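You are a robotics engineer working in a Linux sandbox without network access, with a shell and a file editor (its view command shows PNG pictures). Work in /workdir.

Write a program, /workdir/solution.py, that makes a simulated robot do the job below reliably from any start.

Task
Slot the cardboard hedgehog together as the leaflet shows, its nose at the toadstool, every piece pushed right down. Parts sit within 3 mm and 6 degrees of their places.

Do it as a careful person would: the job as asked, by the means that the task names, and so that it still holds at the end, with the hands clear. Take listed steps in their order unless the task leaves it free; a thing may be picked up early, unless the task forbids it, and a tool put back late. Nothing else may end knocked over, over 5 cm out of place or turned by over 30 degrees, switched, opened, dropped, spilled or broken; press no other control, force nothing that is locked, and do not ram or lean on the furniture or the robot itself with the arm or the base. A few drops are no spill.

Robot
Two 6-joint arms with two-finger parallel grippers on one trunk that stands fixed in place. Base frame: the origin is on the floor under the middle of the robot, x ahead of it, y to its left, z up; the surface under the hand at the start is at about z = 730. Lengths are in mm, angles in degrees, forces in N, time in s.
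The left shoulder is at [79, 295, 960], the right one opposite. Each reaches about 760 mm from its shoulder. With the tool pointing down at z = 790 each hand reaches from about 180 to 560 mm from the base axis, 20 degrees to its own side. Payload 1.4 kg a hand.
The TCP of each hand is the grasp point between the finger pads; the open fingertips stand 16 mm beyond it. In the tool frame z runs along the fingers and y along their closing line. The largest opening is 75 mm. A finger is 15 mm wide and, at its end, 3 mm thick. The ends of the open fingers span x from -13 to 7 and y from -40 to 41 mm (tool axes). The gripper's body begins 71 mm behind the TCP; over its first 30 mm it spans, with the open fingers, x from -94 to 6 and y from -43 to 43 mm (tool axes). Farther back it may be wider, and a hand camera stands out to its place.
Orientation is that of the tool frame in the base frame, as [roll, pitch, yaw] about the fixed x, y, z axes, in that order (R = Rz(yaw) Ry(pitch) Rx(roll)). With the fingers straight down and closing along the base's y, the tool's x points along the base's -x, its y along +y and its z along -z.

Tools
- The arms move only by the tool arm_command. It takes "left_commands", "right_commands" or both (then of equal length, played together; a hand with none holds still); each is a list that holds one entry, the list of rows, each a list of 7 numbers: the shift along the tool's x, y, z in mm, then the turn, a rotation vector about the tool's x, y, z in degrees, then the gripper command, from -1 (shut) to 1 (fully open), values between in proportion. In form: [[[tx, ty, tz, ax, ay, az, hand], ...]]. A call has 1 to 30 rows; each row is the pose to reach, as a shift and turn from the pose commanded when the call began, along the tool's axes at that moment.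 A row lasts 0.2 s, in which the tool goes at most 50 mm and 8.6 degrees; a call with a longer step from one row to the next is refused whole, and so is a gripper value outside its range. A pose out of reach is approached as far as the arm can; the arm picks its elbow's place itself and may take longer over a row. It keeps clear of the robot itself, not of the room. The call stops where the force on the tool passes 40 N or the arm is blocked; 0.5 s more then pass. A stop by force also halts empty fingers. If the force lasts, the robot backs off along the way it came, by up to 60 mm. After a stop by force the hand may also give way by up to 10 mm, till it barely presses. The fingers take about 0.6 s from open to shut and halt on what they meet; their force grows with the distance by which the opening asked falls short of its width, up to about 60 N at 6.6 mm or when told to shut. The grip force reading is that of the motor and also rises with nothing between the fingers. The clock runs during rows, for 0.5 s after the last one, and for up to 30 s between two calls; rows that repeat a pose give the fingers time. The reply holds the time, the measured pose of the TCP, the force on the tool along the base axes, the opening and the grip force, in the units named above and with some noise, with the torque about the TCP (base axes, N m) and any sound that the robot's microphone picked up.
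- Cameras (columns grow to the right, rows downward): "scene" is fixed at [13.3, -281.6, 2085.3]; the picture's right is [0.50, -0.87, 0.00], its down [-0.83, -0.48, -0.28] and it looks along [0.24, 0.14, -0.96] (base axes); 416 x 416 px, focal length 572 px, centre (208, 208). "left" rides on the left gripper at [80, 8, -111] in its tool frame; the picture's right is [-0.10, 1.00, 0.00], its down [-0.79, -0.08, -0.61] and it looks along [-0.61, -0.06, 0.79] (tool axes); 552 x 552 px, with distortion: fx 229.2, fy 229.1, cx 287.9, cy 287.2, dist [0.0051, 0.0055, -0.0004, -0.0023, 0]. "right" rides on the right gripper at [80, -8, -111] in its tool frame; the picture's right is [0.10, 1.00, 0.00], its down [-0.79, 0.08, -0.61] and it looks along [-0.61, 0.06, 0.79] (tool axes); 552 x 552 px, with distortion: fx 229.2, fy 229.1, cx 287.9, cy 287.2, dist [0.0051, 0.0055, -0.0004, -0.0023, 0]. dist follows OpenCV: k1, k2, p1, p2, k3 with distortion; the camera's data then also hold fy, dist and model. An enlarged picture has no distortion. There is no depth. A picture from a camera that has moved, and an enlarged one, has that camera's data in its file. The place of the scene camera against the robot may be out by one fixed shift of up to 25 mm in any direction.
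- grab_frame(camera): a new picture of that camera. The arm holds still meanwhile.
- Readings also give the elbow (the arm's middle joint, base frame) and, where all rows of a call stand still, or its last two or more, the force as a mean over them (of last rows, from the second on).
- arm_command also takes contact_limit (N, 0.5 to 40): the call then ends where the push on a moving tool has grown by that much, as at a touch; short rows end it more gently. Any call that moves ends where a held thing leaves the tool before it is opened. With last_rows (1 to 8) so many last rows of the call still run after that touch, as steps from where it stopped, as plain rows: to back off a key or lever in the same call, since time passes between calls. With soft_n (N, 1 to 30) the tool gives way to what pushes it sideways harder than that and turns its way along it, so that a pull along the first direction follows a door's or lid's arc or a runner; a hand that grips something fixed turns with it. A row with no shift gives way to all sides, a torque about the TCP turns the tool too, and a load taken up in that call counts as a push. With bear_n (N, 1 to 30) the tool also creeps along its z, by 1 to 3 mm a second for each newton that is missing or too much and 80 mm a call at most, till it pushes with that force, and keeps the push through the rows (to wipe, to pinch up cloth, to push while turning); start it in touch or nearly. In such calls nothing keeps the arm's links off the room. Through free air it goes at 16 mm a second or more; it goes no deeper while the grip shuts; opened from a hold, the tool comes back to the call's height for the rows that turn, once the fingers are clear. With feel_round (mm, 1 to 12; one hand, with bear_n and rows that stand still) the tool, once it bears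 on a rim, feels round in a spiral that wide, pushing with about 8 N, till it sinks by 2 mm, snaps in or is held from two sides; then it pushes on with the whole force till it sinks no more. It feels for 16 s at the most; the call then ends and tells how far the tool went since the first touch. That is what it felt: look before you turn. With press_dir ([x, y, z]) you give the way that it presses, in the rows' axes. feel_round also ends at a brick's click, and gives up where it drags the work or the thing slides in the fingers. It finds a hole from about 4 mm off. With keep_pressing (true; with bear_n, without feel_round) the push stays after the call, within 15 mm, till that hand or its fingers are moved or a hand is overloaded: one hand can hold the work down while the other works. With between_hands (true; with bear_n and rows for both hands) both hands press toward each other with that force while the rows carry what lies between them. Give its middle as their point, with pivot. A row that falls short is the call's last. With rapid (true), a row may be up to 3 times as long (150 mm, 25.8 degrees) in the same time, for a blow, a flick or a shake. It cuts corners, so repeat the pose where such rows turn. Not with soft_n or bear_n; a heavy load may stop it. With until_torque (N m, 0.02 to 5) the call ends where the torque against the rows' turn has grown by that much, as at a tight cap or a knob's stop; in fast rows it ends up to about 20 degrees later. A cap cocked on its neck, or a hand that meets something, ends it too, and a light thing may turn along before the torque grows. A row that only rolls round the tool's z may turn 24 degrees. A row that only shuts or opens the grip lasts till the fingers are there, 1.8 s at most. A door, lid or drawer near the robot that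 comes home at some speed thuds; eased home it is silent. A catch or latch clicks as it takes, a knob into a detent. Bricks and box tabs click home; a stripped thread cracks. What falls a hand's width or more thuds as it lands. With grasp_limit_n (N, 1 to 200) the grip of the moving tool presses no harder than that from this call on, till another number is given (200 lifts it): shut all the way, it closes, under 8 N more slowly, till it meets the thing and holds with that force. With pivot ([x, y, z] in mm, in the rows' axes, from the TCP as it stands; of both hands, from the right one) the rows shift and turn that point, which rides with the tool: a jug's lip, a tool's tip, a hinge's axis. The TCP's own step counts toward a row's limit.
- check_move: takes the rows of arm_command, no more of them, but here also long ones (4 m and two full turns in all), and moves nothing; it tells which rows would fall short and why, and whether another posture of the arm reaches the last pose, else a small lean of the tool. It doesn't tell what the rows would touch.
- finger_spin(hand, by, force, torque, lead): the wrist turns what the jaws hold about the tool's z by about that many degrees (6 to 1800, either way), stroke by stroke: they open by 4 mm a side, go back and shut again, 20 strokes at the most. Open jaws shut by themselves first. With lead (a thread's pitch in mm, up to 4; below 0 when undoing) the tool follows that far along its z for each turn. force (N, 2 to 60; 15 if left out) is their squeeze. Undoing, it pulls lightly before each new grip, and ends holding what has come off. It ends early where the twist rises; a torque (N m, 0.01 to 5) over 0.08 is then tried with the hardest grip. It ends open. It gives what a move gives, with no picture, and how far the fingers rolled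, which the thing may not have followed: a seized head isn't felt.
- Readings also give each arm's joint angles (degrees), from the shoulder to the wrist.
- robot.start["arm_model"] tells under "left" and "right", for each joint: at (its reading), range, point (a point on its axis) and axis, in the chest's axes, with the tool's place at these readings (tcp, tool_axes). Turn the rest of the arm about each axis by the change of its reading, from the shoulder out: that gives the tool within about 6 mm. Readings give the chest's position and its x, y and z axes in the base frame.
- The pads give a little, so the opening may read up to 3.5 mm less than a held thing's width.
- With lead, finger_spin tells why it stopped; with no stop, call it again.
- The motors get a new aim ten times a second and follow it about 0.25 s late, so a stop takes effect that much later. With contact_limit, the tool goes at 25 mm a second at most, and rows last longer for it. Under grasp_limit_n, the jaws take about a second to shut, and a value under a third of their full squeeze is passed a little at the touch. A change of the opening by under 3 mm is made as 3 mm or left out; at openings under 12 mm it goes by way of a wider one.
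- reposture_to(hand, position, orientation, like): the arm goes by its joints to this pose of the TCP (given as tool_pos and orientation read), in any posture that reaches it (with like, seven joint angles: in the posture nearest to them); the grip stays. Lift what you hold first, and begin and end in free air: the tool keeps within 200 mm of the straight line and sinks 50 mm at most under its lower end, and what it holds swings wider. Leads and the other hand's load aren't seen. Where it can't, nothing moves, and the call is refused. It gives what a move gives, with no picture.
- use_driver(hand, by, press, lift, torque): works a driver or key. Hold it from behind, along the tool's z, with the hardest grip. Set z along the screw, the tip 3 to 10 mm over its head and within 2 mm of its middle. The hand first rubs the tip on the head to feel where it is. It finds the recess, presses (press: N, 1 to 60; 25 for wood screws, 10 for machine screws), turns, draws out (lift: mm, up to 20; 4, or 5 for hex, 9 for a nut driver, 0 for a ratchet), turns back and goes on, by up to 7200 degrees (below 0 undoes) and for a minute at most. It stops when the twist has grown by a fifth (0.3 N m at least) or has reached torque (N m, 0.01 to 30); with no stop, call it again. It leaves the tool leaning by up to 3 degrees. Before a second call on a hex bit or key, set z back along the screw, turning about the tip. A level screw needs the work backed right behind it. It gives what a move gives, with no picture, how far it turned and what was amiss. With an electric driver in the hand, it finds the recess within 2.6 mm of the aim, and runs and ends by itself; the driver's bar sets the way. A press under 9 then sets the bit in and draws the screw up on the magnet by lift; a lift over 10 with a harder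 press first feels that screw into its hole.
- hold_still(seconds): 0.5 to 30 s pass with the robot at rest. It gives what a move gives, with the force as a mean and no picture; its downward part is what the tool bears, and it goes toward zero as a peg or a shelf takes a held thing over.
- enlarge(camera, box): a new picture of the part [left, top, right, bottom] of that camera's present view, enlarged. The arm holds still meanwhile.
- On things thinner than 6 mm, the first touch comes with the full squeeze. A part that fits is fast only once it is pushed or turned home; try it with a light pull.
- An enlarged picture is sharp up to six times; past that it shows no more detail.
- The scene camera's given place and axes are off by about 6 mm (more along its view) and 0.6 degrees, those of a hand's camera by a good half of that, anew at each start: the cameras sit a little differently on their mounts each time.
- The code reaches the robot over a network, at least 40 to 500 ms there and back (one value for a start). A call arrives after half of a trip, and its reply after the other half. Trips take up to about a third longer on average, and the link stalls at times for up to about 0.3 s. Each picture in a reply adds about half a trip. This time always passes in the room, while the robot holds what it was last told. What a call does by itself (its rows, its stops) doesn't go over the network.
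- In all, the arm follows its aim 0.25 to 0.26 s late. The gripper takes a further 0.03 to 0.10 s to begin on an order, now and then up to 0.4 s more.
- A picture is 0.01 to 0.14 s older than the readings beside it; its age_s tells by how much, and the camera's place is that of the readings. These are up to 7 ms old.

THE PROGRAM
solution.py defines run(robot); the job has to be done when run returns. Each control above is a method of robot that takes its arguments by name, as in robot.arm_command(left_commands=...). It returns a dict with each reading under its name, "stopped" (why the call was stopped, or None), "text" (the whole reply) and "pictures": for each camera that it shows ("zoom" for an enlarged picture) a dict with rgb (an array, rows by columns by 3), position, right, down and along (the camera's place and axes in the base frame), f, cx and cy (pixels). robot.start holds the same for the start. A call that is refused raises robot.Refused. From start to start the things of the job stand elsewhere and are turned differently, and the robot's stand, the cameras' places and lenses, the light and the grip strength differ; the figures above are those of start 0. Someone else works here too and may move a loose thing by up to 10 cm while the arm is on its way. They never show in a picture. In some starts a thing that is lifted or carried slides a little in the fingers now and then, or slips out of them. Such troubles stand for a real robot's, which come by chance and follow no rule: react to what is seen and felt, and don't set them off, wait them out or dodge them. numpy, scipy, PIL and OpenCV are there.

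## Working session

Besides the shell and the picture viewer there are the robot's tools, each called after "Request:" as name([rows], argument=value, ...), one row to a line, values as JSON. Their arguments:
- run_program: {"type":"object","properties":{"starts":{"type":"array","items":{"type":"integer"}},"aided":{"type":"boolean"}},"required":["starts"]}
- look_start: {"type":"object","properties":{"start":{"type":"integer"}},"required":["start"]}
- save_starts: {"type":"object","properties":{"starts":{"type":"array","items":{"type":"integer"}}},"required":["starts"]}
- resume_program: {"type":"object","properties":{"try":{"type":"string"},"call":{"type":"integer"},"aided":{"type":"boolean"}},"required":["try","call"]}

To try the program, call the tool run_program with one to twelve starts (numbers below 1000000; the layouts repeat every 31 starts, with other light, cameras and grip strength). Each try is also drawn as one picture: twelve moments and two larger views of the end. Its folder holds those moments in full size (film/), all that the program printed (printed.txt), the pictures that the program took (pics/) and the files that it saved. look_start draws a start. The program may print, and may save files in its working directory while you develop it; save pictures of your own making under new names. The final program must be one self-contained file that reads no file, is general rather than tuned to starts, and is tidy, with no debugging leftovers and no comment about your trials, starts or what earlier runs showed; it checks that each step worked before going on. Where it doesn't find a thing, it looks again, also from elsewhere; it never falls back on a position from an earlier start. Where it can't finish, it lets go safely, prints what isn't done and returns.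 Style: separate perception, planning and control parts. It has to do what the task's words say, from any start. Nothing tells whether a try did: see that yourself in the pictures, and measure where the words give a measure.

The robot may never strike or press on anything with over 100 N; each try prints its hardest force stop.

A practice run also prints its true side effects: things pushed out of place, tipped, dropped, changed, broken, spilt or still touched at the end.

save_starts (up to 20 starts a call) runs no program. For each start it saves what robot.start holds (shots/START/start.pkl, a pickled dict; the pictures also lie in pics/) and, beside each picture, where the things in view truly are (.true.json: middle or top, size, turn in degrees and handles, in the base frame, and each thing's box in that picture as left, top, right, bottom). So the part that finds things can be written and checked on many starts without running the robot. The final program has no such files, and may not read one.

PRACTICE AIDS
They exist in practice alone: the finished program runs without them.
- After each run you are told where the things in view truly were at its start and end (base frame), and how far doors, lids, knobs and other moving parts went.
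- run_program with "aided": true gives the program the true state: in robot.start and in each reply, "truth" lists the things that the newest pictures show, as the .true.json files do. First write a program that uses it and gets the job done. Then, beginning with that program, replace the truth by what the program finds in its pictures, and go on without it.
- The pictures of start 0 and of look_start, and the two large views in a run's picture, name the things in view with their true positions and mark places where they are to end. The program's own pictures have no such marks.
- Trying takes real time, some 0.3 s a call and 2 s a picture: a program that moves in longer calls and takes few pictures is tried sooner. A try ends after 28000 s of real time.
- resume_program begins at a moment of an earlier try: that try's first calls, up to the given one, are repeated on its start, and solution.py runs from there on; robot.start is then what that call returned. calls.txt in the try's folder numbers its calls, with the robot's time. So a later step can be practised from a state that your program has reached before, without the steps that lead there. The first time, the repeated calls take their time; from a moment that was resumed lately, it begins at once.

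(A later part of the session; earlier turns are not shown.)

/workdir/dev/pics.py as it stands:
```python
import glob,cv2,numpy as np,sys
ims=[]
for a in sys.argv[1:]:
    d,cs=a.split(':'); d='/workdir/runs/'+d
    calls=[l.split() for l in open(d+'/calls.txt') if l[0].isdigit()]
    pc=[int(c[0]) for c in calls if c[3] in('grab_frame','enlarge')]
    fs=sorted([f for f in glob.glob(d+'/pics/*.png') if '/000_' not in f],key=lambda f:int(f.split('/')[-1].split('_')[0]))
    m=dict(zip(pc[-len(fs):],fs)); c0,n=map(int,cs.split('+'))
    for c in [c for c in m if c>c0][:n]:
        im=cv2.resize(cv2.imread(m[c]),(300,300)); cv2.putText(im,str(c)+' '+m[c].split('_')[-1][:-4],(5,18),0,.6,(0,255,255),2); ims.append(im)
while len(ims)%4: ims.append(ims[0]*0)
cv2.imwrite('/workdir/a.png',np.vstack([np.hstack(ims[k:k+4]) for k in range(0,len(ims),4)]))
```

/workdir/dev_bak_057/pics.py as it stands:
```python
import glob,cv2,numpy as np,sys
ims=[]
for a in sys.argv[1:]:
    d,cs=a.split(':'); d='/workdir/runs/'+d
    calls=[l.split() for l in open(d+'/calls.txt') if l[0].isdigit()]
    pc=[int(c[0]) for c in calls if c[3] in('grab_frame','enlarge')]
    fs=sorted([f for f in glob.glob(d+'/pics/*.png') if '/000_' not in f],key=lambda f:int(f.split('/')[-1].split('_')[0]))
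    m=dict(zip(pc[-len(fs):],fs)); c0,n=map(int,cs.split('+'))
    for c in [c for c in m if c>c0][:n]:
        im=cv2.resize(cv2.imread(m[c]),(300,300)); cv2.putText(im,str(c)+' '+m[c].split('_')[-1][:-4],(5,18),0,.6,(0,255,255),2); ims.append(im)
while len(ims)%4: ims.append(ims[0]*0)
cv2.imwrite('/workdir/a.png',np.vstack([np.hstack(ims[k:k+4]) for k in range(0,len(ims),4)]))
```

Request:
run_program(starts=[928037,883700,869132,738092,860947,844271,825584,571893,619231,122612,458972,13090])

```text
start 928037: the program ran to its end; ended at 817 s after 590 calls; force stops 0; side effects: none; picture: runs/059_start928037/film.png
truly, at the start (base frame, mm): leg arch middle [500.0, 310.0, 778.0], turned -90.0 degrees; leg arch middle [500.0, -310.0, 778.0], turned -90.0 degrees; hedgehog flank middle [350.0, 7.0, 773.0], turned -90.0 degrees; hedgehog flank middle [295.0, 7.0, 773.0], turned -90.0 degrees; yellow spiny rib middle [500.0, 220.0, 777.0], turned -90.0 degrees; orange spiny rib middle [500.0, 175.0, 781.0], turned -90.0 degrees; red spiny rib middle [335.0, 265.0, 785.0], turned -90.0 degrees; brown spiny rib middle [335.0, 175.0, 788.0], turned -90.0 degrees; brown spiny rib middle [335.0, -265.0, 788.0], turned -90.0 degrees; red spiny rib middle [335.0, -175.0, 785.0], turned -90.0 degrees; orange spiny rib middle [500.0, -220.0, 781.0], turned -90.0 degrees; yellow spiny rib middle [335.0, -220.0, 777.0], turned -90.0 degrees; ear piece middle [500.0, 265.0, 775.0], turned -90.0 degrees; nose piece middle [500.0, -175.0, 767.0], turned -90.0 degrees; card apple middle [335.0, -310.0, 783.0], turned 0.0 degrees; card toadstool middle [335.0, 310.0, 776.0], turned 0.0 degrees
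truly, at the end (base frame, mm): leg arch middle [474.0, 47.0, 785.0], turned -90.0 degrees; leg arch middle [474.0, -69.0, 785.0], turned -90.0 degrees; hedgehog flank middle [463.0, 8.0, 813.0], turned -90.0 degrees; hedgehog flank middle [485.0, 8.0, 813.0], turned -90.0 degrees; yellow spiny rib middle [474.0, 58.0, 832.0], turned -90.0 degrees; orange spiny rib middle [474.0, 35.0, 836.0], turned -90.0 degrees; red spiny rib middle [474.0, 12.0, 840.0], turned -90.0 degrees; brown spiny rib middle [474.0, -11.0, 844.0], turned -90.0 degrees; brown spiny rib middle [474.0, -34.0, 844.0], turned -90.0 degrees; red spiny rib middle [474.0, -57.0, 840.0], turned -90.0 degrees; orange spiny rib middle [474.0, -80.0, 836.0], turned -90.0 degrees; yellow spiny rib middle [474.0, -103.0, 832.0], turned -90.0 degrees; ear piece middle [474.0, 81.0, 833.0], turned -90.0 degrees; nose piece middle [474.0, 124.0, 814.0], turned -90.0 degrees; card apple middle [474.0, -22.0, 885.0], turned 90.0 degrees; card toadstool middle [428.0, 112.0, 783.0], turned -90.0 degrees
The hedgehog is complete.

start 883700: the program ran to its end; ended at 837 s after 594 calls; force stops 0; side effects: none; picture: runs/059_start883700/film.png
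truly, at the start (base frame, mm): leg arch middle [550.0, 210.0, 778.0], turned -90.0 degrees; leg arch middle [550.0, -410.0, 778.0], turned -90.0 degrees; hedgehog flank middle [400.0, -93.0, 773.0], turned -90.0 degrees; hedgehog flank middle [345.0, -93.0, 773.0], turned -90.0 degrees; yellow spiny rib middle [550.0, 120.0, 777.0], turned -90.0 degrees; orange spiny rib middle [550.0, 75.0, 781.0], turned -90.0 degrees; red spiny rib middle [385.0, 165.0, 785.0], turned -90.0 degrees; brown spiny rib middle [385.0, 75.0, 788.0], turned -90.0 degrees; brown spiny rib middle [385.0, -365.0, 788.0], turned -90.0 degrees; red spiny rib middle [385.0, -275.0, 785.0], turned -90.0 degrees; orange spiny rib middle [550.0, -320.0, 781.0], turned -90.0 degrees; yellow spiny rib middle [385.0, -320.0, 777.0], turned -90.0 degrees; ear piece middle [550.0, 165.0, 775.0], turned -90.0 degrees; nose piece middle [550.0, -275.0, 767.0], turned -90.0 degrees; card apple middle [385.0, -410.0, 783.0], turned 0.0 degrees; card toadstool middle [385.0, 210.0, 776.0], turned 0.0 degrees
truly, at the end (base frame, mm): leg arch middle [524.0, -54.0, 785.0], turned -90.0 degrees; leg arch middle [524.0, -169.0, 785.0], turned -90.0 degrees; hedgehog flank middle [513.0, -93.0, 813.0], turned -90.0 degrees; hedgehog flank middle [535.0, -93.0, 813.0], turned -90.0 degrees; yellow spiny rib middle [524.0, -42.0, 832.0], turned -90.0 degrees; orange spiny rib middle [524.0, -65.0, 836.0], turned -90.0 degrees; red spiny rib middle [524.0, -157.0, 840.0], turned -90.0 degrees; brown spiny rib middle [524.0, -111.0, 844.0], turned -90.0 degrees; brown spiny rib middle [524.0, -134.0, 844.0], turned -90.0 degrees; red spiny rib middle [524.0, -88.0, 840.0], turned -90.0 degrees; orange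 spiny rib middle [524.0, -180.0, 836.0], turned -90.0 degrees; yellow spiny rib middle [524.0, -203.0, 832.0], turned -90.0 degrees; ear piece middle [525.0, -19.0, 833.0], turned -90.0 degrees; nose piece middle [525.0, 24.0, 814.0], turned -90.0 degrees; card apple middle [524.0, -123.0, 885.0], turned 90.0 degrees; card toadstool middle [477.0, 12.0, 783.0], turned -90.0 degrees
The hedgehog is complete.

start 869132: the program ran to its end; ended at 967 s after 601 calls; force stops 0; side effects: none; picture: runs/059_start869132/film.png
truly, at the start (base frame, mm): leg arch middle [500.0, 160.0, 778.0], turned -90.0 degrees; leg arch middle [500.0, -460.0, 778.0], turned -90.0 degrees; hedgehog flank middle [350.0, -143.0, 773.0], turned -90.0 degrees; hedgehog flank middle [295.0, -143.0, 773.0], turned -90.0 degrees; yellow spiny rib middle [500.0, 70.0, 777.0], turned -90.0 degrees; orange spiny rib middle [500.0, 25.0, 781.0], turned -90.0 degrees; red spiny rib middle [335.0, 115.0, 785.0], turned -90.0 degrees; brown spiny rib middle [335.0, 25.0, 788.0], turned -90.0 degrees; brown spiny rib middle [335.0, -415.0, 788.0], turned -90.0 degrees; red spiny rib middle [335.0, -325.0, 785.0], turned -90.0 degrees; orange spiny rib middle [500.0, -370.0, 781.0], turned -90.0 degrees; yellow spiny rib middle [335.0, -370.0, 777.0], turned -90.0 degrees; ear piece middle [500.0, 115.0, 775.0], turned -90.0 degrees; nose piece middle [500.0, -325.0, 767.0], turned -90.0 degrees; card apple middle [335.0, -460.0, 783.0], turned 0.0 degrees; card toadstool middle [335.0, 160.0, 776.0], turned 0.0 degrees
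truly, at the end (base frame, mm): leg arch middle [475.0, -103.0, 785.0], turned -90.0 degrees; leg arch middle [474.0, -218.0, 785.0], turned -90.0 degrees; hedgehog flank middle [464.0, -142.0, 813.0], turned -90.0 degrees; hedgehog flank middle [486.0, -142.0, 813.0], turned -90.0 degrees; yellow spiny rib middle [475.0, -92.0, 832.0], turned -90.0 degrees; orange spiny rib middle [475.0, -115.0, 836.0], turned -90.0 degrees; red spiny rib middle [474.0, -138.0, 840.0], turned -90.0 degrees; brown spiny rib middle [475.0, -161.0, 844.0], turned -90.0 degrees; brown spiny rib middle [475.0, -184.0, 844.0], turned -90.0 degrees; red spiny rib middle [474.0, -207.0, 840.0], turned -90.0 degrees; orange spiny rib middle [474.0, -230.0, 836.0], turned -90.0 degrees; yellow spiny rib middle [474.0, -253.0, 832.0], turned -90.0 degrees; ear piece middle [475.0, -69.0, 833.0], turned -90.0 degrees; nose piece middle [475.0, -25.0, 814.0], turned -90.0 degrees; card apple middle [475.0, -172.0, 885.0], turned -89.0 degrees; card toadstool middle [428.0, -37.0, 783.0], turned -90.0 degrees
Trying again, because the leg arch isn't seen where it was.
The hedgehog is complete.

start 738092: the program ran to its end; ended at 972 s after 554 calls; force stops 0; side effects: none; picture: runs/059_start738092/film.png
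truly, at the start (base frame, mm): leg arch middle [550.0, 260.0, 778.0], turned -90.0 degrees; leg arch middle [550.0, -360.0, 778.0], turned -90.0 degrees; hedgehog flank middle [400.0, -43.0, 773.0], turned -90.0 degrees; hedgehog flank middle [345.0, -43.0, 773.0], turned -90.0 degrees; yellow spiny rib middle [550.0, 170.0, 777.0], turned -90.0 degrees; orange spiny rib middle [550.0, 125.0, 781.0], turned -90.0 degrees; red spiny rib middle [385.0, 215.0, 785.0], turned -90.0 degrees; brown spiny rib middle [385.0, 125.0, 788.0], turned -90.0 degrees; brown spiny rib middle [385.0, -315.0, 788.0], turned -90.0 degrees; red spiny rib middle [385.0, -225.0, 785.0], turned -90.0 degrees; orange spiny rib middle [550.0, -270.0, 781.0], turned -90.0 degrees; yellow spiny rib middle [385.0, -270.0, 777.0], turned -90.0 degrees; ear piece middle [550.0, 215.0, 775.0], turned -90.0 degrees; nose piece middle [550.0, -225.0, 767.0], turned -90.0 degrees; card apple middle [385.0, -360.0, 783.0], turned 0.0 degrees; card toadstool middle [385.0, 260.0, 776.0], turned 0.0 degrees
truly, at the end (base frame, mm): leg arch middle [524.0, -3.0, 785.0], turned -90.0 degrees; leg arch middle [525.0, -118.0, 785.0], turned -90.0 degrees; hedgehog flank middle [513.0, -42.0, 813.0], turned -90.0 degrees; hedgehog flank middle [535.0, -42.0, 813.0], turned -90.0 degrees; yellow spiny rib middle [524.0, 9.0, 832.0], turned -90.0 degrees; orange spiny rib middle [524.0, -14.0, 836.0], turned -90.0 degrees; red spiny rib middle [524.0, -38.0, 840.0], turned -90.0 degrees; brown spiny rib middle [524.0, -61.0, 844.0], turned -90.0 degrees; brown spiny rib middle [524.0, -83.0, 844.0], turned -89.0 degrees; red spiny rib middle [524.0, -107.0, 840.0], turned -90.0 degrees; orange spiny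 rib middle [524.0, -130.0, 836.0], turned -90.0 degrees; yellow spiny rib middle [524.0, -153.0, 832.0], turned -90.0 degrees; ear piece middle [524.0, 32.0, 833.0], turned -90.0 degrees; nose piece middle [524.0, 75.0, 814.0], turned -90.0 degrees; card apple middle [524.0, -72.0, 885.0], turned 90.0 degrees; card toadstool middle [477.0, 63.0, 783.0], turned -89.0 degrees
The hedgehog is complete.

start 860947: the program ran to its end; ended at 883 s after 598 calls; force stops 0; side effects: none; picture: runs/059_start860947/film.png
truly, at the start (base frame, mm): leg arch middle [450.0, 210.0, 778.0], turned -90.0 degrees; leg arch middle [450.0, -410.0, 778.0], turned -90.0 degrees; hedgehog flank middle [300.0, -93.0, 773.0], turned -90.0 degrees; hedgehog flank middle [245.0, -93.0, 773.0], turned -90.0 degrees; yellow spiny rib middle [450.0, 120.0, 777.0], turned -90.0 degrees; orange spiny rib middle [450.0, 75.0, 781.0], turned -90.0 degrees; red spiny rib middle [285.0, 165.0, 785.0], turned -90.0 degrees; brown spiny rib middle [285.0, 75.0, 788.0], turned -90.0 degrees; brown spiny rib middle [285.0, -365.0, 788.0], turned -90.0 degrees; red spiny rib middle [285.0, -275.0, 785.0], turned -90.0 degrees; orange spiny rib middle [450.0, -320.0, 781.0], turned -90.0 degrees; yellow spiny rib middle [285.0, -320.0, 777.0], turned -90.0 degrees; ear piece middle [450.0, 165.0, 775.0], turned -90.0 degrees; nose piece middle [450.0, -275.0, 767.0], turned -90.0 degrees; card apple middle [285.0, -410.0, 783.0], turned 0.0 degrees; card toadstool middle [285.0, 210.0, 776.0], turned 0.0 degrees
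truly, at the end (base frame, mm): leg arch middle [424.0, -53.0, 785.0], turned -90.0 degrees; leg arch middle [424.0, -168.0, 785.0], turned -90.0 degrees; hedgehog flank middle [413.0, -92.0, 813.0], turned -90.0 degrees; hedgehog flank middle [435.0, -92.0, 813.0], turned -90.0 degrees; yellow spiny rib middle [424.0, -41.0, 832.0], turned -90.0 degrees; orange spiny rib middle [424.0, -65.0, 836.0], turned -90.0 degrees; red spiny rib middle [424.0, -156.0, 840.0], turned -90.0 degrees; brown spiny rib middle [424.0, -110.0, 844.0], turned -90.0 degrees; brown spiny rib middle [424.0, -134.0, 844.0], turned -90.0 degrees; red spiny rib middle [424.0, -88.0, 840.0], turned -90.0 degrees; orange spiny rib middle [424.0, -180.0, 836.0], turned -90.0 degrees; yellow spiny rib middle [424.0, -203.0, 832.0], turned -90.0 degrees; ear piece middle [423.0, -19.0, 833.0], turned -90.0 degrees; nose piece middle [423.0, 25.0, 814.0], turned -90.0 degrees; card apple middle [424.0, -122.0, 885.0], turned -89.0 degrees; card toadstool middle [377.0, 13.0, 783.0], turned -90.0 degrees
The hedgehog is complete.

start 844271: the program ran to its end; ended at 942 s after 574 calls; force stops 0; side effects: none; picture: runs/059_start844271/film.png
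truly, at the start (base frame, mm): leg arch middle [550.0, 260.0, 778.0], turned -90.0 degrees; leg arch middle [550.0, -360.0, 778.0], turned -90.0 degrees; hedgehog flank middle [400.0, -43.0, 773.0], turned -90.0 degrees; hedgehog flank middle [345.0, -43.0, 773.0], turned -90.0 degrees; yellow spiny rib middle [550.0, 170.0, 777.0], turned -90.0 degrees; orange spiny rib middle [550.0, 125.0, 781.0], turned -90.0 degrees; red spiny rib middle [385.0, 215.0, 785.0], turned -90.0 degrees; brown spiny rib middle [385.0, 125.0, 788.0], turned -90.0 degrees; brown spiny rib middle [385.0, -315.0, 788.0], turned -90.0 degrees; red spiny rib middle [385.0, -225.0, 785.0], turned -90.0 degrees; orange spiny rib middle [550.0, -270.0, 781.0], turned -90.0 degrees; yellow spiny rib middle [385.0, -270.0, 777.0], turned -90.0 degrees; ear piece middle [550.0, 215.0, 775.0], turned -90.0 degrees; nose piece middle [550.0, -225.0, 767.0], turned -90.0 degrees; card apple middle [385.0, -360.0, 783.0], turned 0.0 degrees; card toadstool middle [385.0, 260.0, 776.0], turned 0.0 degrees
truly, at the end (base frame, mm): leg arch middle [524.0, -4.0, 785.0], turned -90.0 degrees; leg arch middle [525.0, -119.0, 785.0], turned -90.0 degrees; hedgehog flank middle [513.0, -43.0, 813.0], turned -90.0 degrees; hedgehog flank middle [535.0, -43.0, 813.0], turned -90.0 degrees; yellow spiny rib middle [524.0, 8.0, 832.0], turned -90.0 degrees; orange spiny rib middle [524.0, -15.0, 836.0], turned -89.0 degrees; red spiny rib middle [524.0, -38.0, 840.0], turned -89.0 degrees; brown spiny rib middle [524.0, -84.0, 844.0], turned -90.0 degrees; brown spiny rib middle [524.0, -61.0, 844.0], turned -90.0 degrees; red spiny rib middle [525.0, -107.0, 840.0], turned -90.0 degrees; orange spiny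 rib middle [525.0, -130.0, 836.0], turned -90.0 degrees; yellow spiny rib middle [525.0, -153.0, 832.0], turned -90.0 degrees; ear piece middle [524.0, 31.0, 833.0], turned -90.0 degrees; nose piece middle [524.0, 74.0, 814.0], turned -90.0 degrees; card apple middle [524.0, -73.0, 885.0], turned 90.0 degrees; card toadstool middle [477.0, 62.0, 783.0], turned -90.0 degrees
The hedgehog is complete.

start 825584: the program ran to its end; ended at 1024 s after 598 calls; force stops 0; side effects: none; picture: runs/059_start825584/film.png
truly, at the start (base frame, mm): leg arch middle [500.0, 260.0, 778.0], turned -90.0 degrees; leg arch middle [500.0, -360.0, 778.0], turned -90.0 degrees; hedgehog flank middle [350.0, -43.0, 773.0], turned -90.0 degrees; hedgehog flank middle [295.0, -43.0, 773.0], turned -90.0 degrees; yellow spiny rib middle [500.0, 170.0, 777.0], turned -90.0 degrees; orange spiny rib middle [500.0, 125.0, 781.0], turned -90.0 degrees; red spiny rib middle [335.0, 215.0, 785.0], turned -90.0 degrees; brown spiny rib middle [335.0, 125.0, 788.0], turned -90.0 degrees; brown spiny rib middle [335.0, -315.0, 788.0], turned -90.0 degrees; red spiny rib middle [335.0, -225.0, 785.0], turned -90.0 degrees; orange spiny rib middle [500.0, -270.0, 781.0], turned -90.0 degrees; yellow spiny rib middle [335.0, -270.0, 777.0], turned -90.0 degrees; ear piece middle [500.0, 215.0, 775.0], turned -90.0 degrees; nose piece middle [500.0, -225.0, 767.0], turned -90.0 degrees; card apple middle [335.0, -360.0, 783.0], turned 0.0 degrees; card toadstool middle [335.0, 260.0, 776.0], turned 0.0 degrees
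truly, at the end (base frame, mm): leg arch middle [475.0, -4.0, 785.0], turned -90.0 degrees; hedgehog flank middle [486.0, -43.0, 813.0], turned -90.0 degrees; hedgehog flank middle [463.0, -43.0, 813.0], turned -90.0 degrees; yellow spiny rib middle [474.0, 8.0, 832.0], turned -90.0 degrees; orange spiny rib middle [474.0, -15.0, 836.0], turned -90.0 degrees; red spiny rib middle [474.0, -38.0, 840.0], turned -90.0 degrees; brown spiny rib middle [474.0, -61.0, 844.0], turned -90.0 degrees; brown spiny rib middle [475.0, -84.0, 844.0], turned -90.0 degrees; red spiny rib middle [474.0, -107.0, 840.0], turned -90.0 degrees; orange spiny rib middle [474.0, -130.0, 836.0], turned -90.0 degrees; yellow spiny rib middle [474.0, -153.0, 832.0], turned -90.0 degrees; ear piece middle [475.0, 31.0, 833.0], turned -90.0 degrees; nose piece middle [475.0, 74.0, 814.0], turned -90.0 degrees; card apple middle [474.0, -73.0, 885.0], turned 90.0 degrees; card toadstool middle [428.0, 62.0, 783.0], turned -90.0 degrees
The hedgehog is complete.

start 571893: the program ran to its end; ended at 814 s after 591 calls; force stops 0; side effects: none; picture: runs/059_start571893/film.png
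truly, at the start (base frame, mm): leg arch middle [500.0, 260.0, 778.0], turned -90.0 degrees; leg arch middle [500.0, -360.0, 778.0], turned -90.0 degrees; hedgehog flank middle [350.0, -43.0, 773.0], turned -90.0 degrees; hedgehog flank middle [295.0, -43.0, 773.0], turned -90.0 degrees; yellow spiny rib middle [500.0, 170.0, 777.0], turned -90.0 degrees; orange spiny rib middle [500.0, 125.0, 781.0], turned -90.0 degrees; red spiny rib middle [335.0, 215.0, 785.0], turned -90.0 degrees; brown spiny rib middle [335.0, 125.0, 788.0], turned -90.0 degrees; brown spiny rib middle [335.0, -315.0, 788.0], turned -90.0 degrees; red spiny rib middle [335.0, -225.0, 785.0], turned -90.0 degrees; orange spiny rib middle [500.0, -270.0, 781.0], turned -90.0 degrees; yellow spiny rib middle [335.0, -270.0, 777.0], turned -90.0 degrees; ear piece middle [500.0, 215.0, 775.0], turned -90.0 degrees; nose piece middle [500.0, -225.0, 767.0], turned -90.0 degrees; card apple middle [335.0, -360.0, 783.0], turned 0.0 degrees; card toadstool middle [335.0, 260.0, 776.0], turned 0.0 degrees
truly, at the end (base frame, mm): leg arch middle [474.0, -3.0, 785.0], turned -90.0 degrees; leg arch middle [474.0, -119.0, 785.0], turned -90.0 degrees; hedgehog flank middle [485.0, -42.0, 813.0], turned -90.0 degrees; hedgehog flank middle [463.0, -43.0, 813.0], turned -90.0 degrees; yellow spiny rib middle [473.0, 8.0, 832.0], turned -89.0 degrees; orange spiny rib middle [473.0, -15.0, 836.0], turned -89.0 degrees; red spiny rib middle [474.0, -38.0, 840.0], turned -90.0 degrees; brown spiny rib middle [474.0, -61.0, 844.0], turned -90.0 degrees; brown spiny rib middle [474.0, -84.0, 844.0], turned -89.0 degrees; red spiny rib middle [474.0, -107.0, 840.0], turned -90.0 degrees; orange spiny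 rib middle [474.0, -130.0, 836.0], turned -90.0 degrees; yellow spiny rib middle [474.0, -153.0, 832.0], turned -90.0 degrees; ear piece middle [474.0, 31.0, 833.0], turned -89.0 degrees; nose piece middle [473.0, 75.0, 814.0], turned -90.0 degrees; card apple middle [474.0, -73.0, 885.0], turned 90.0 degrees; card toadstool middle [427.0, 63.0, 783.0], turned -90.0 degrees
The hedgehog is complete.

start 619231: the program ran to its end; ended at 984 s after 624 calls; force stops 0; side effects: none; picture: runs/059_start619231/film.png
truly, at the start (base frame, mm): leg arch middle [450.0, 260.0, 778.0], turned -90.0 degrees; leg arch middle [450.0, -360.0, 778.0], turned -90.0 degrees; hedgehog flank middle [300.0, -43.0, 773.0], turned -90.0 degrees; hedgehog flank middle [245.0, -43.0, 773.0], turned -90.0 degrees; yellow spiny rib middle [450.0, 170.0, 777.0], turned -90.0 degrees; orange spiny rib middle [450.0, 125.0, 781.0], turned -90.0 degrees; red spiny rib middle [285.0, 215.0, 785.0], turned -90.0 degrees; brown spiny rib middle [285.0, 125.0, 788.0], turned -90.0 degrees; brown spiny rib middle [285.0, -315.0, 788.0], turned -90.0 degrees; red spiny rib middle [285.0, -225.0, 785.0], turned -90.0 degrees; orange spiny rib middle [450.0, -270.0, 781.0], turned -90.0 degrees; yellow spiny rib middle [285.0, -270.0, 777.0], turned -90.0 degrees; ear piece middle [450.0, 215.0, 775.0], turned -90.0 degrees; nose piece middle [450.0, -225.0, 767.0], turned -90.0 degrees; card apple middle [285.0, -360.0, 783.0], turned 0.0 degrees; card toadstool middle [285.0, 260.0, 776.0], turned 0.0 degrees
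truly, at the end (base frame, mm): leg arch middle [424.0, -3.0, 785.0], turned -90.0 degrees; leg arch middle [425.0, -119.0, 785.0], turned -90.0 degrees; hedgehog flank middle [413.0, -43.0, 813.0], turned -90.0 degrees; hedgehog flank middle [435.0, -42.0, 813.0], turned -90.0 degrees; yellow spiny rib middle [424.0, 8.0, 832.0], turned -90.0 degrees; orange spiny rib middle [424.0, -15.0, 836.0], turned -90.0 degrees; red spiny rib middle [424.0, -38.0, 840.0], turned -90.0 degrees; brown spiny rib middle [424.0, -61.0, 844.0], turned -90.0 degrees; brown spiny rib middle [424.0, -84.0, 844.0], turned -90.0 degrees; red spiny rib middle [425.0, -107.0, 840.0], turned -90.0 degrees; orange spiny rib middle [425.0, -130.0, 836.0], turned -90.0 degrees; yellow spiny rib middle [425.0, -153.0, 832.0], turned -90.0 degrees; ear piece middle [424.0, 31.0, 833.0], turned -90.0 degrees; nose piece middle [424.0, 75.0, 814.0], turned -90.0 degrees; card apple middle [424.0, -73.0, 885.0], turned 90.0 degrees; card toadstool middle [378.0, 62.0, 783.0], turned -90.0 degrees
The hedgehog is complete.

start 122612: the program ran to its end; ended at 1079 s after 584 calls; force stops 0; side effects: none; picture: runs/059_start122612/film.png
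truly, at the start (base frame, mm): leg arch middle [500.0, 310.0, 778.0], turned -90.0 degrees; leg arch middle [500.0, -310.0, 778.0], turned -90.0 degrees; hedgehog flank middle [350.0, 7.0, 773.0], turned -90.0 degrees; hedgehog flank middle [295.0, 7.0, 773.0], turned -90.0 degrees; yellow spiny rib middle [500.0, 220.0, 777.0], turned -90.0 degrees; orange spiny rib middle [500.0, 175.0, 781.0], turned -90.0 degrees; red spiny rib middle [335.0, 265.0, 785.0], turned -90.0 degrees; brown spiny rib middle [335.0, 175.0, 788.0], turned -90.0 degrees; brown spiny rib middle [335.0, -265.0, 788.0], turned -90.0 degrees; red spiny rib middle [335.0, -175.0, 785.0], turned -90.0 degrees; orange spiny rib middle [500.0, -220.0, 781.0], turned -90.0 degrees; yellow spiny rib middle [335.0, -220.0, 777.0], turned -90.0 degrees; ear piece middle [500.0, 265.0, 775.0], turned -90.0 degrees; nose piece middle [500.0, -175.0, 767.0], turned -90.0 degrees; card apple middle [335.0, -310.0, 783.0], turned 0.0 degrees; card toadstool middle [335.0, 310.0, 776.0], turned 0.0 degrees
truly, at the end (base frame, mm): leg arch middle [473.0, 46.0, 785.0], turned -89.0 degrees; leg arch middle [474.0, -69.0, 785.0], turned -90.0 degrees; hedgehog flank middle [485.0, 7.0, 813.0], turned -90.0 degrees; hedgehog flank middle [463.0, 7.0, 813.0], turned -89.0 degrees; yellow spiny rib middle [473.0, 58.0, 832.0], turned -89.0 degrees; orange spiny rib middle [473.0, 35.0, 836.0], turned -89.0 degrees; red spiny rib middle [474.0, 12.0, 840.0], turned -89.0 degrees; brown spiny rib middle [473.0, -11.0, 844.0], turned -90.0 degrees; brown spiny rib middle [474.0, -34.0, 844.0], turned -90.0 degrees; red spiny rib middle [474.0, -57.0, 840.0], turned -89.0 degrees; orange spiny rib middle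 [474.0, -80.0, 836.0], turned -89.0 degrees; yellow spiny rib middle [475.0, -104.0, 832.0], turned -90.0 degrees; ear piece middle [473.0, 81.0, 833.0], turned -90.0 degrees; nose piece middle [473.0, 124.0, 814.0], turned -90.0 degrees; card apple middle [473.0, -23.0, 885.0], turned 91.0 degrees; card toadstool middle [427.0, 111.0, 783.0], turned 90.0 degrees
The hedgehog is complete.

start 458972: the program ran to its end; ended at 855 s after 577 calls; force stops 0; side effects: none; picture: runs/059_start458972/film.png
truly, at the start (base frame, mm): leg arch middle [550.0, 260.0, 778.0], turned -90.0 degrees; leg arch middle [550.0, -360.0, 778.0], turned -90.0 degrees; hedgehog flank middle [400.0, -43.0, 773.0], turned -90.0 degrees; hedgehog flank middle [345.0, -43.0, 773.0], turned -90.0 degrees; yellow spiny rib middle [550.0, 170.0, 777.0], turned -90.0 degrees; orange spiny rib middle [550.0, 125.0, 781.0], turned -90.0 degrees; red spiny rib middle [385.0, 215.0, 785.0], turned -90.0 degrees; brown spiny rib middle [385.0, 125.0, 788.0], turned -90.0 degrees; brown spiny rib middle [385.0, -315.0, 788.0], turned -90.0 degrees; red spiny rib middle [385.0, -225.0, 785.0], turned -90.0 degrees; orange spiny rib middle [550.0, -270.0, 781.0], turned -90.0 degrees; yellow spiny rib middle [385.0, -270.0, 777.0], turned -90.0 degrees; ear piece middle [550.0, 215.0, 775.0], turned -90.0 degrees; nose piece middle [550.0, -225.0, 767.0], turned -90.0 degrees; card apple middle [385.0, -360.0, 783.0], turned 0.0 degrees; card toadstool middle [385.0, 260.0, 776.0], turned 0.0 degrees
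truly, at the end (base frame, mm): leg arch middle [524.0, -4.0, 785.0], turned -90.0 degrees; leg arch middle [524.0, -119.0, 785.0], turned -90.0 degrees; hedgehog flank middle [535.0, -43.0, 813.0], turned -90.0 degrees; hedgehog flank middle [513.0, -43.0, 813.0], turned -90.0 degrees; yellow spiny rib middle [523.0, 8.0, 832.0], turned -90.0 degrees; orange spiny rib middle [524.0, -15.0, 836.0], turned -90.0 degrees; red spiny rib middle [524.0, -38.0, 840.0], turned -90.0 degrees; brown spiny rib middle [523.0, -84.0, 844.0], turned -90.0 degrees; brown spiny rib middle [523.0, -61.0, 844.0], turned -90.0 degrees; red spiny rib middle [524.0, -107.0, 840.0], turned -90.0 degrees; orange spiny rib middle [524.0, -130.0, 836.0], turned -90.0 degrees; yellow spiny rib middle [524.0, -153.0, 832.0], turned -90.0 degrees; ear piece middle [524.0, 31.0, 833.0], turned -90.0 degrees; nose piece middle [523.0, 74.0, 814.0], turned -90.0 degrees; card apple middle [523.0, -73.0, 885.0], turned 90.0 degrees; card toadstool middle [477.0, 62.0, 783.0], turned -90.0 degrees
The hedgehog is complete.

start 13090: the program ran to its end; ended at 886 s after 589 calls; force stops 0; side effects: none; picture: runs/059_start13090/film.png
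truly, at the start (base frame, mm): leg arch middle [500.0, 310.0, 778.0], turned -90.0 degrees; leg arch middle [500.0, -310.0, 778.0], turned -90.0 degrees; hedgehog flank middle [350.0, 7.0, 773.0], turned -90.0 degrees; hedgehog flank middle [295.0, 7.0, 773.0], turned -90.0 degrees; yellow spiny rib middle [500.0, 220.0, 777.0], turned -90.0 degrees; orange spiny rib middle [500.0, 175.0, 781.0], turned -90.0 degrees; red spiny rib middle [335.0, 265.0, 785.0], turned -90.0 degrees; brown spiny rib middle [335.0, 175.0, 788.0], turned -90.0 degrees; brown spiny rib middle [335.0, -265.0, 788.0], turned -90.0 degrees; red spiny rib middle [335.0, -175.0, 785.0], turned -90.0 degrees; orange spiny rib middle [500.0, -220.0, 781.0], turned -90.0 degrees; yellow spiny rib middle [335.0, -220.0, 777.0], turned -90.0 degrees; ear piece middle [500.0, 265.0, 775.0], turned -90.0 degrees; nose piece middle [500.0, -175.0, 767.0], turned -90.0 degrees; card apple middle [335.0, -310.0, 783.0], turned 0.0 degrees; card toadstool middle [335.0, 310.0, 776.0], turned 0.0 degrees
truly, at the end (base frame, mm): leg arch middle [475.0, 46.0, 785.0], turned -90.0 degrees; leg arch middle [475.0, -69.0, 785.0], turned -90.0 degrees; hedgehog flank middle [464.0, 7.0, 813.0], turned -90.0 degrees; hedgehog flank middle [486.0, 7.0, 813.0], turned -90.0 degrees; yellow spiny rib middle [475.0, 58.0, 832.0], turned -90.0 degrees; orange spiny rib middle [475.0, 35.0, 836.0], turned -90.0 degrees; red spiny rib middle [475.0, 12.0, 840.0], turned -90.0 degrees; brown spiny rib middle [475.0, -11.0, 844.0], turned -90.0 degrees; brown spiny rib middle [475.0, -34.0, 844.0], turned -90.0 degrees; red spiny rib middle [474.0, -57.0, 840.0], turned -90.0 degrees; orange spiny rib middle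 [474.0, -80.0, 836.0], turned -90.0 degrees; yellow spiny rib middle [475.0, -103.0, 832.0], turned -90.0 degrees; ear piece middle [475.0, 81.0, 833.0], turned -90.0 degrees; nose piece middle [475.0, 124.0, 814.0], turned -90.0 degrees; card apple middle [475.0, -23.0, 885.0], turned 90.0 degrees; card toadstool middle [428.0, 112.0, 783.0], turned -90.0 degrees
The hedgehog is complete.
```

```bash
cd /workdir; cmp solution.py final_v5.py && echo same; python3 - <<'E'
for st in (869132,825584):
    L=[l.split() for l in open(f'runs/059_start{st}/calls.txt') if l[0].isdigit()]
    s=''.join({'arm_command':'m','grab_frame':'G','enlarge':'z'}.get(c[3],'?') for c in L)
    print(st)
    for k in range(0,200,50): print(k+1,L[k][1],s[k:k+50])
E
python3 dev/pics.py 059_start869132:44+4 059_start869132:70+4 059_start825584:128+4 059_start825584:160+4
```

```text
same
869132
1 4.2 mmmGGmmGGmmGmGmGmGmGmmGmGmGmGmGmmmGzmzmmmGzmzmmGmG
51 112.4 zmmmGmGzmGzmGzmGzmmGzmGzmGzmGmGmmGmGzmGmmGmmzGzzmm
101 210.3 mGmmGmmmmGmmmzGzzmGmGzmGmmGmmzGzzmmGmmmmGmmmzGzzmm
151 290.2 GzmGmmGmmmGzGzzmGmmmmmGmmmzGzzmmGzmGmmGmmmGzGzzmGm
825584
1 2.8 mmmmGGmmGGmmGmGmGmGmGmmGmGmGmGmGmmGzmzmmGzmzmmGmGz
51 121.9 mGmmGmmmzGzzmGmGmmmmGmmmzGzzmGmGzmGmmGmmzGzzmmGmmm
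101 207.1 mGmmmzGzzmGmGzmGmmGmmzGzzmGmmmmmGmmmzGzzmGmGzmGmmG
151 285.4 mmzGzzmGmmmmmGmmmmzGzzmmGzmGmmGmmmGzGzzmGmmmmmmmGm
```

View /workdir/a.png

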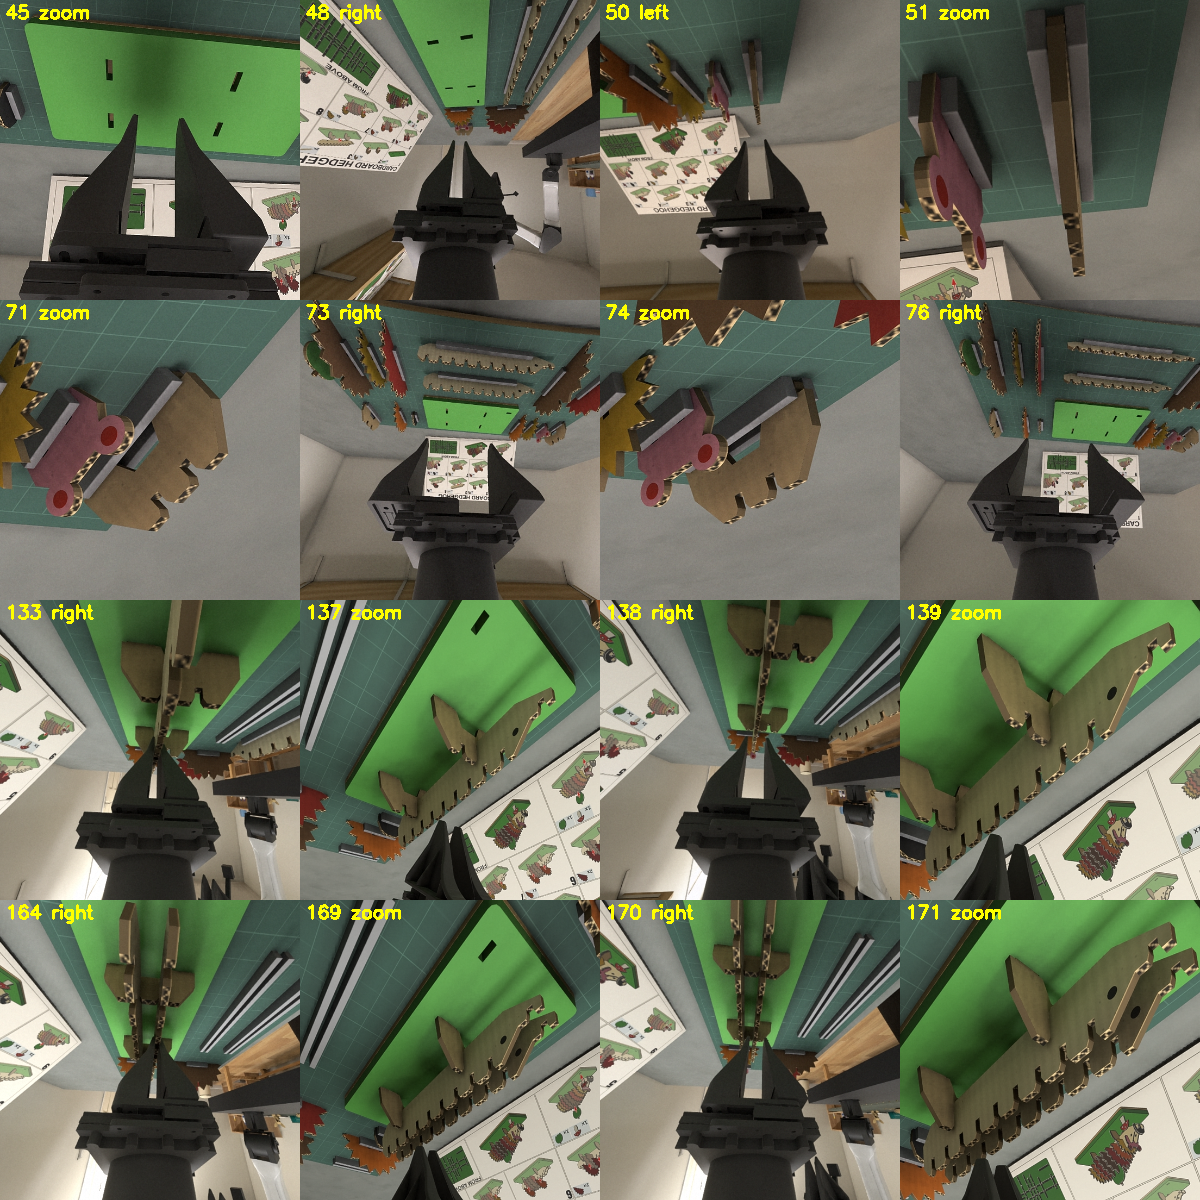

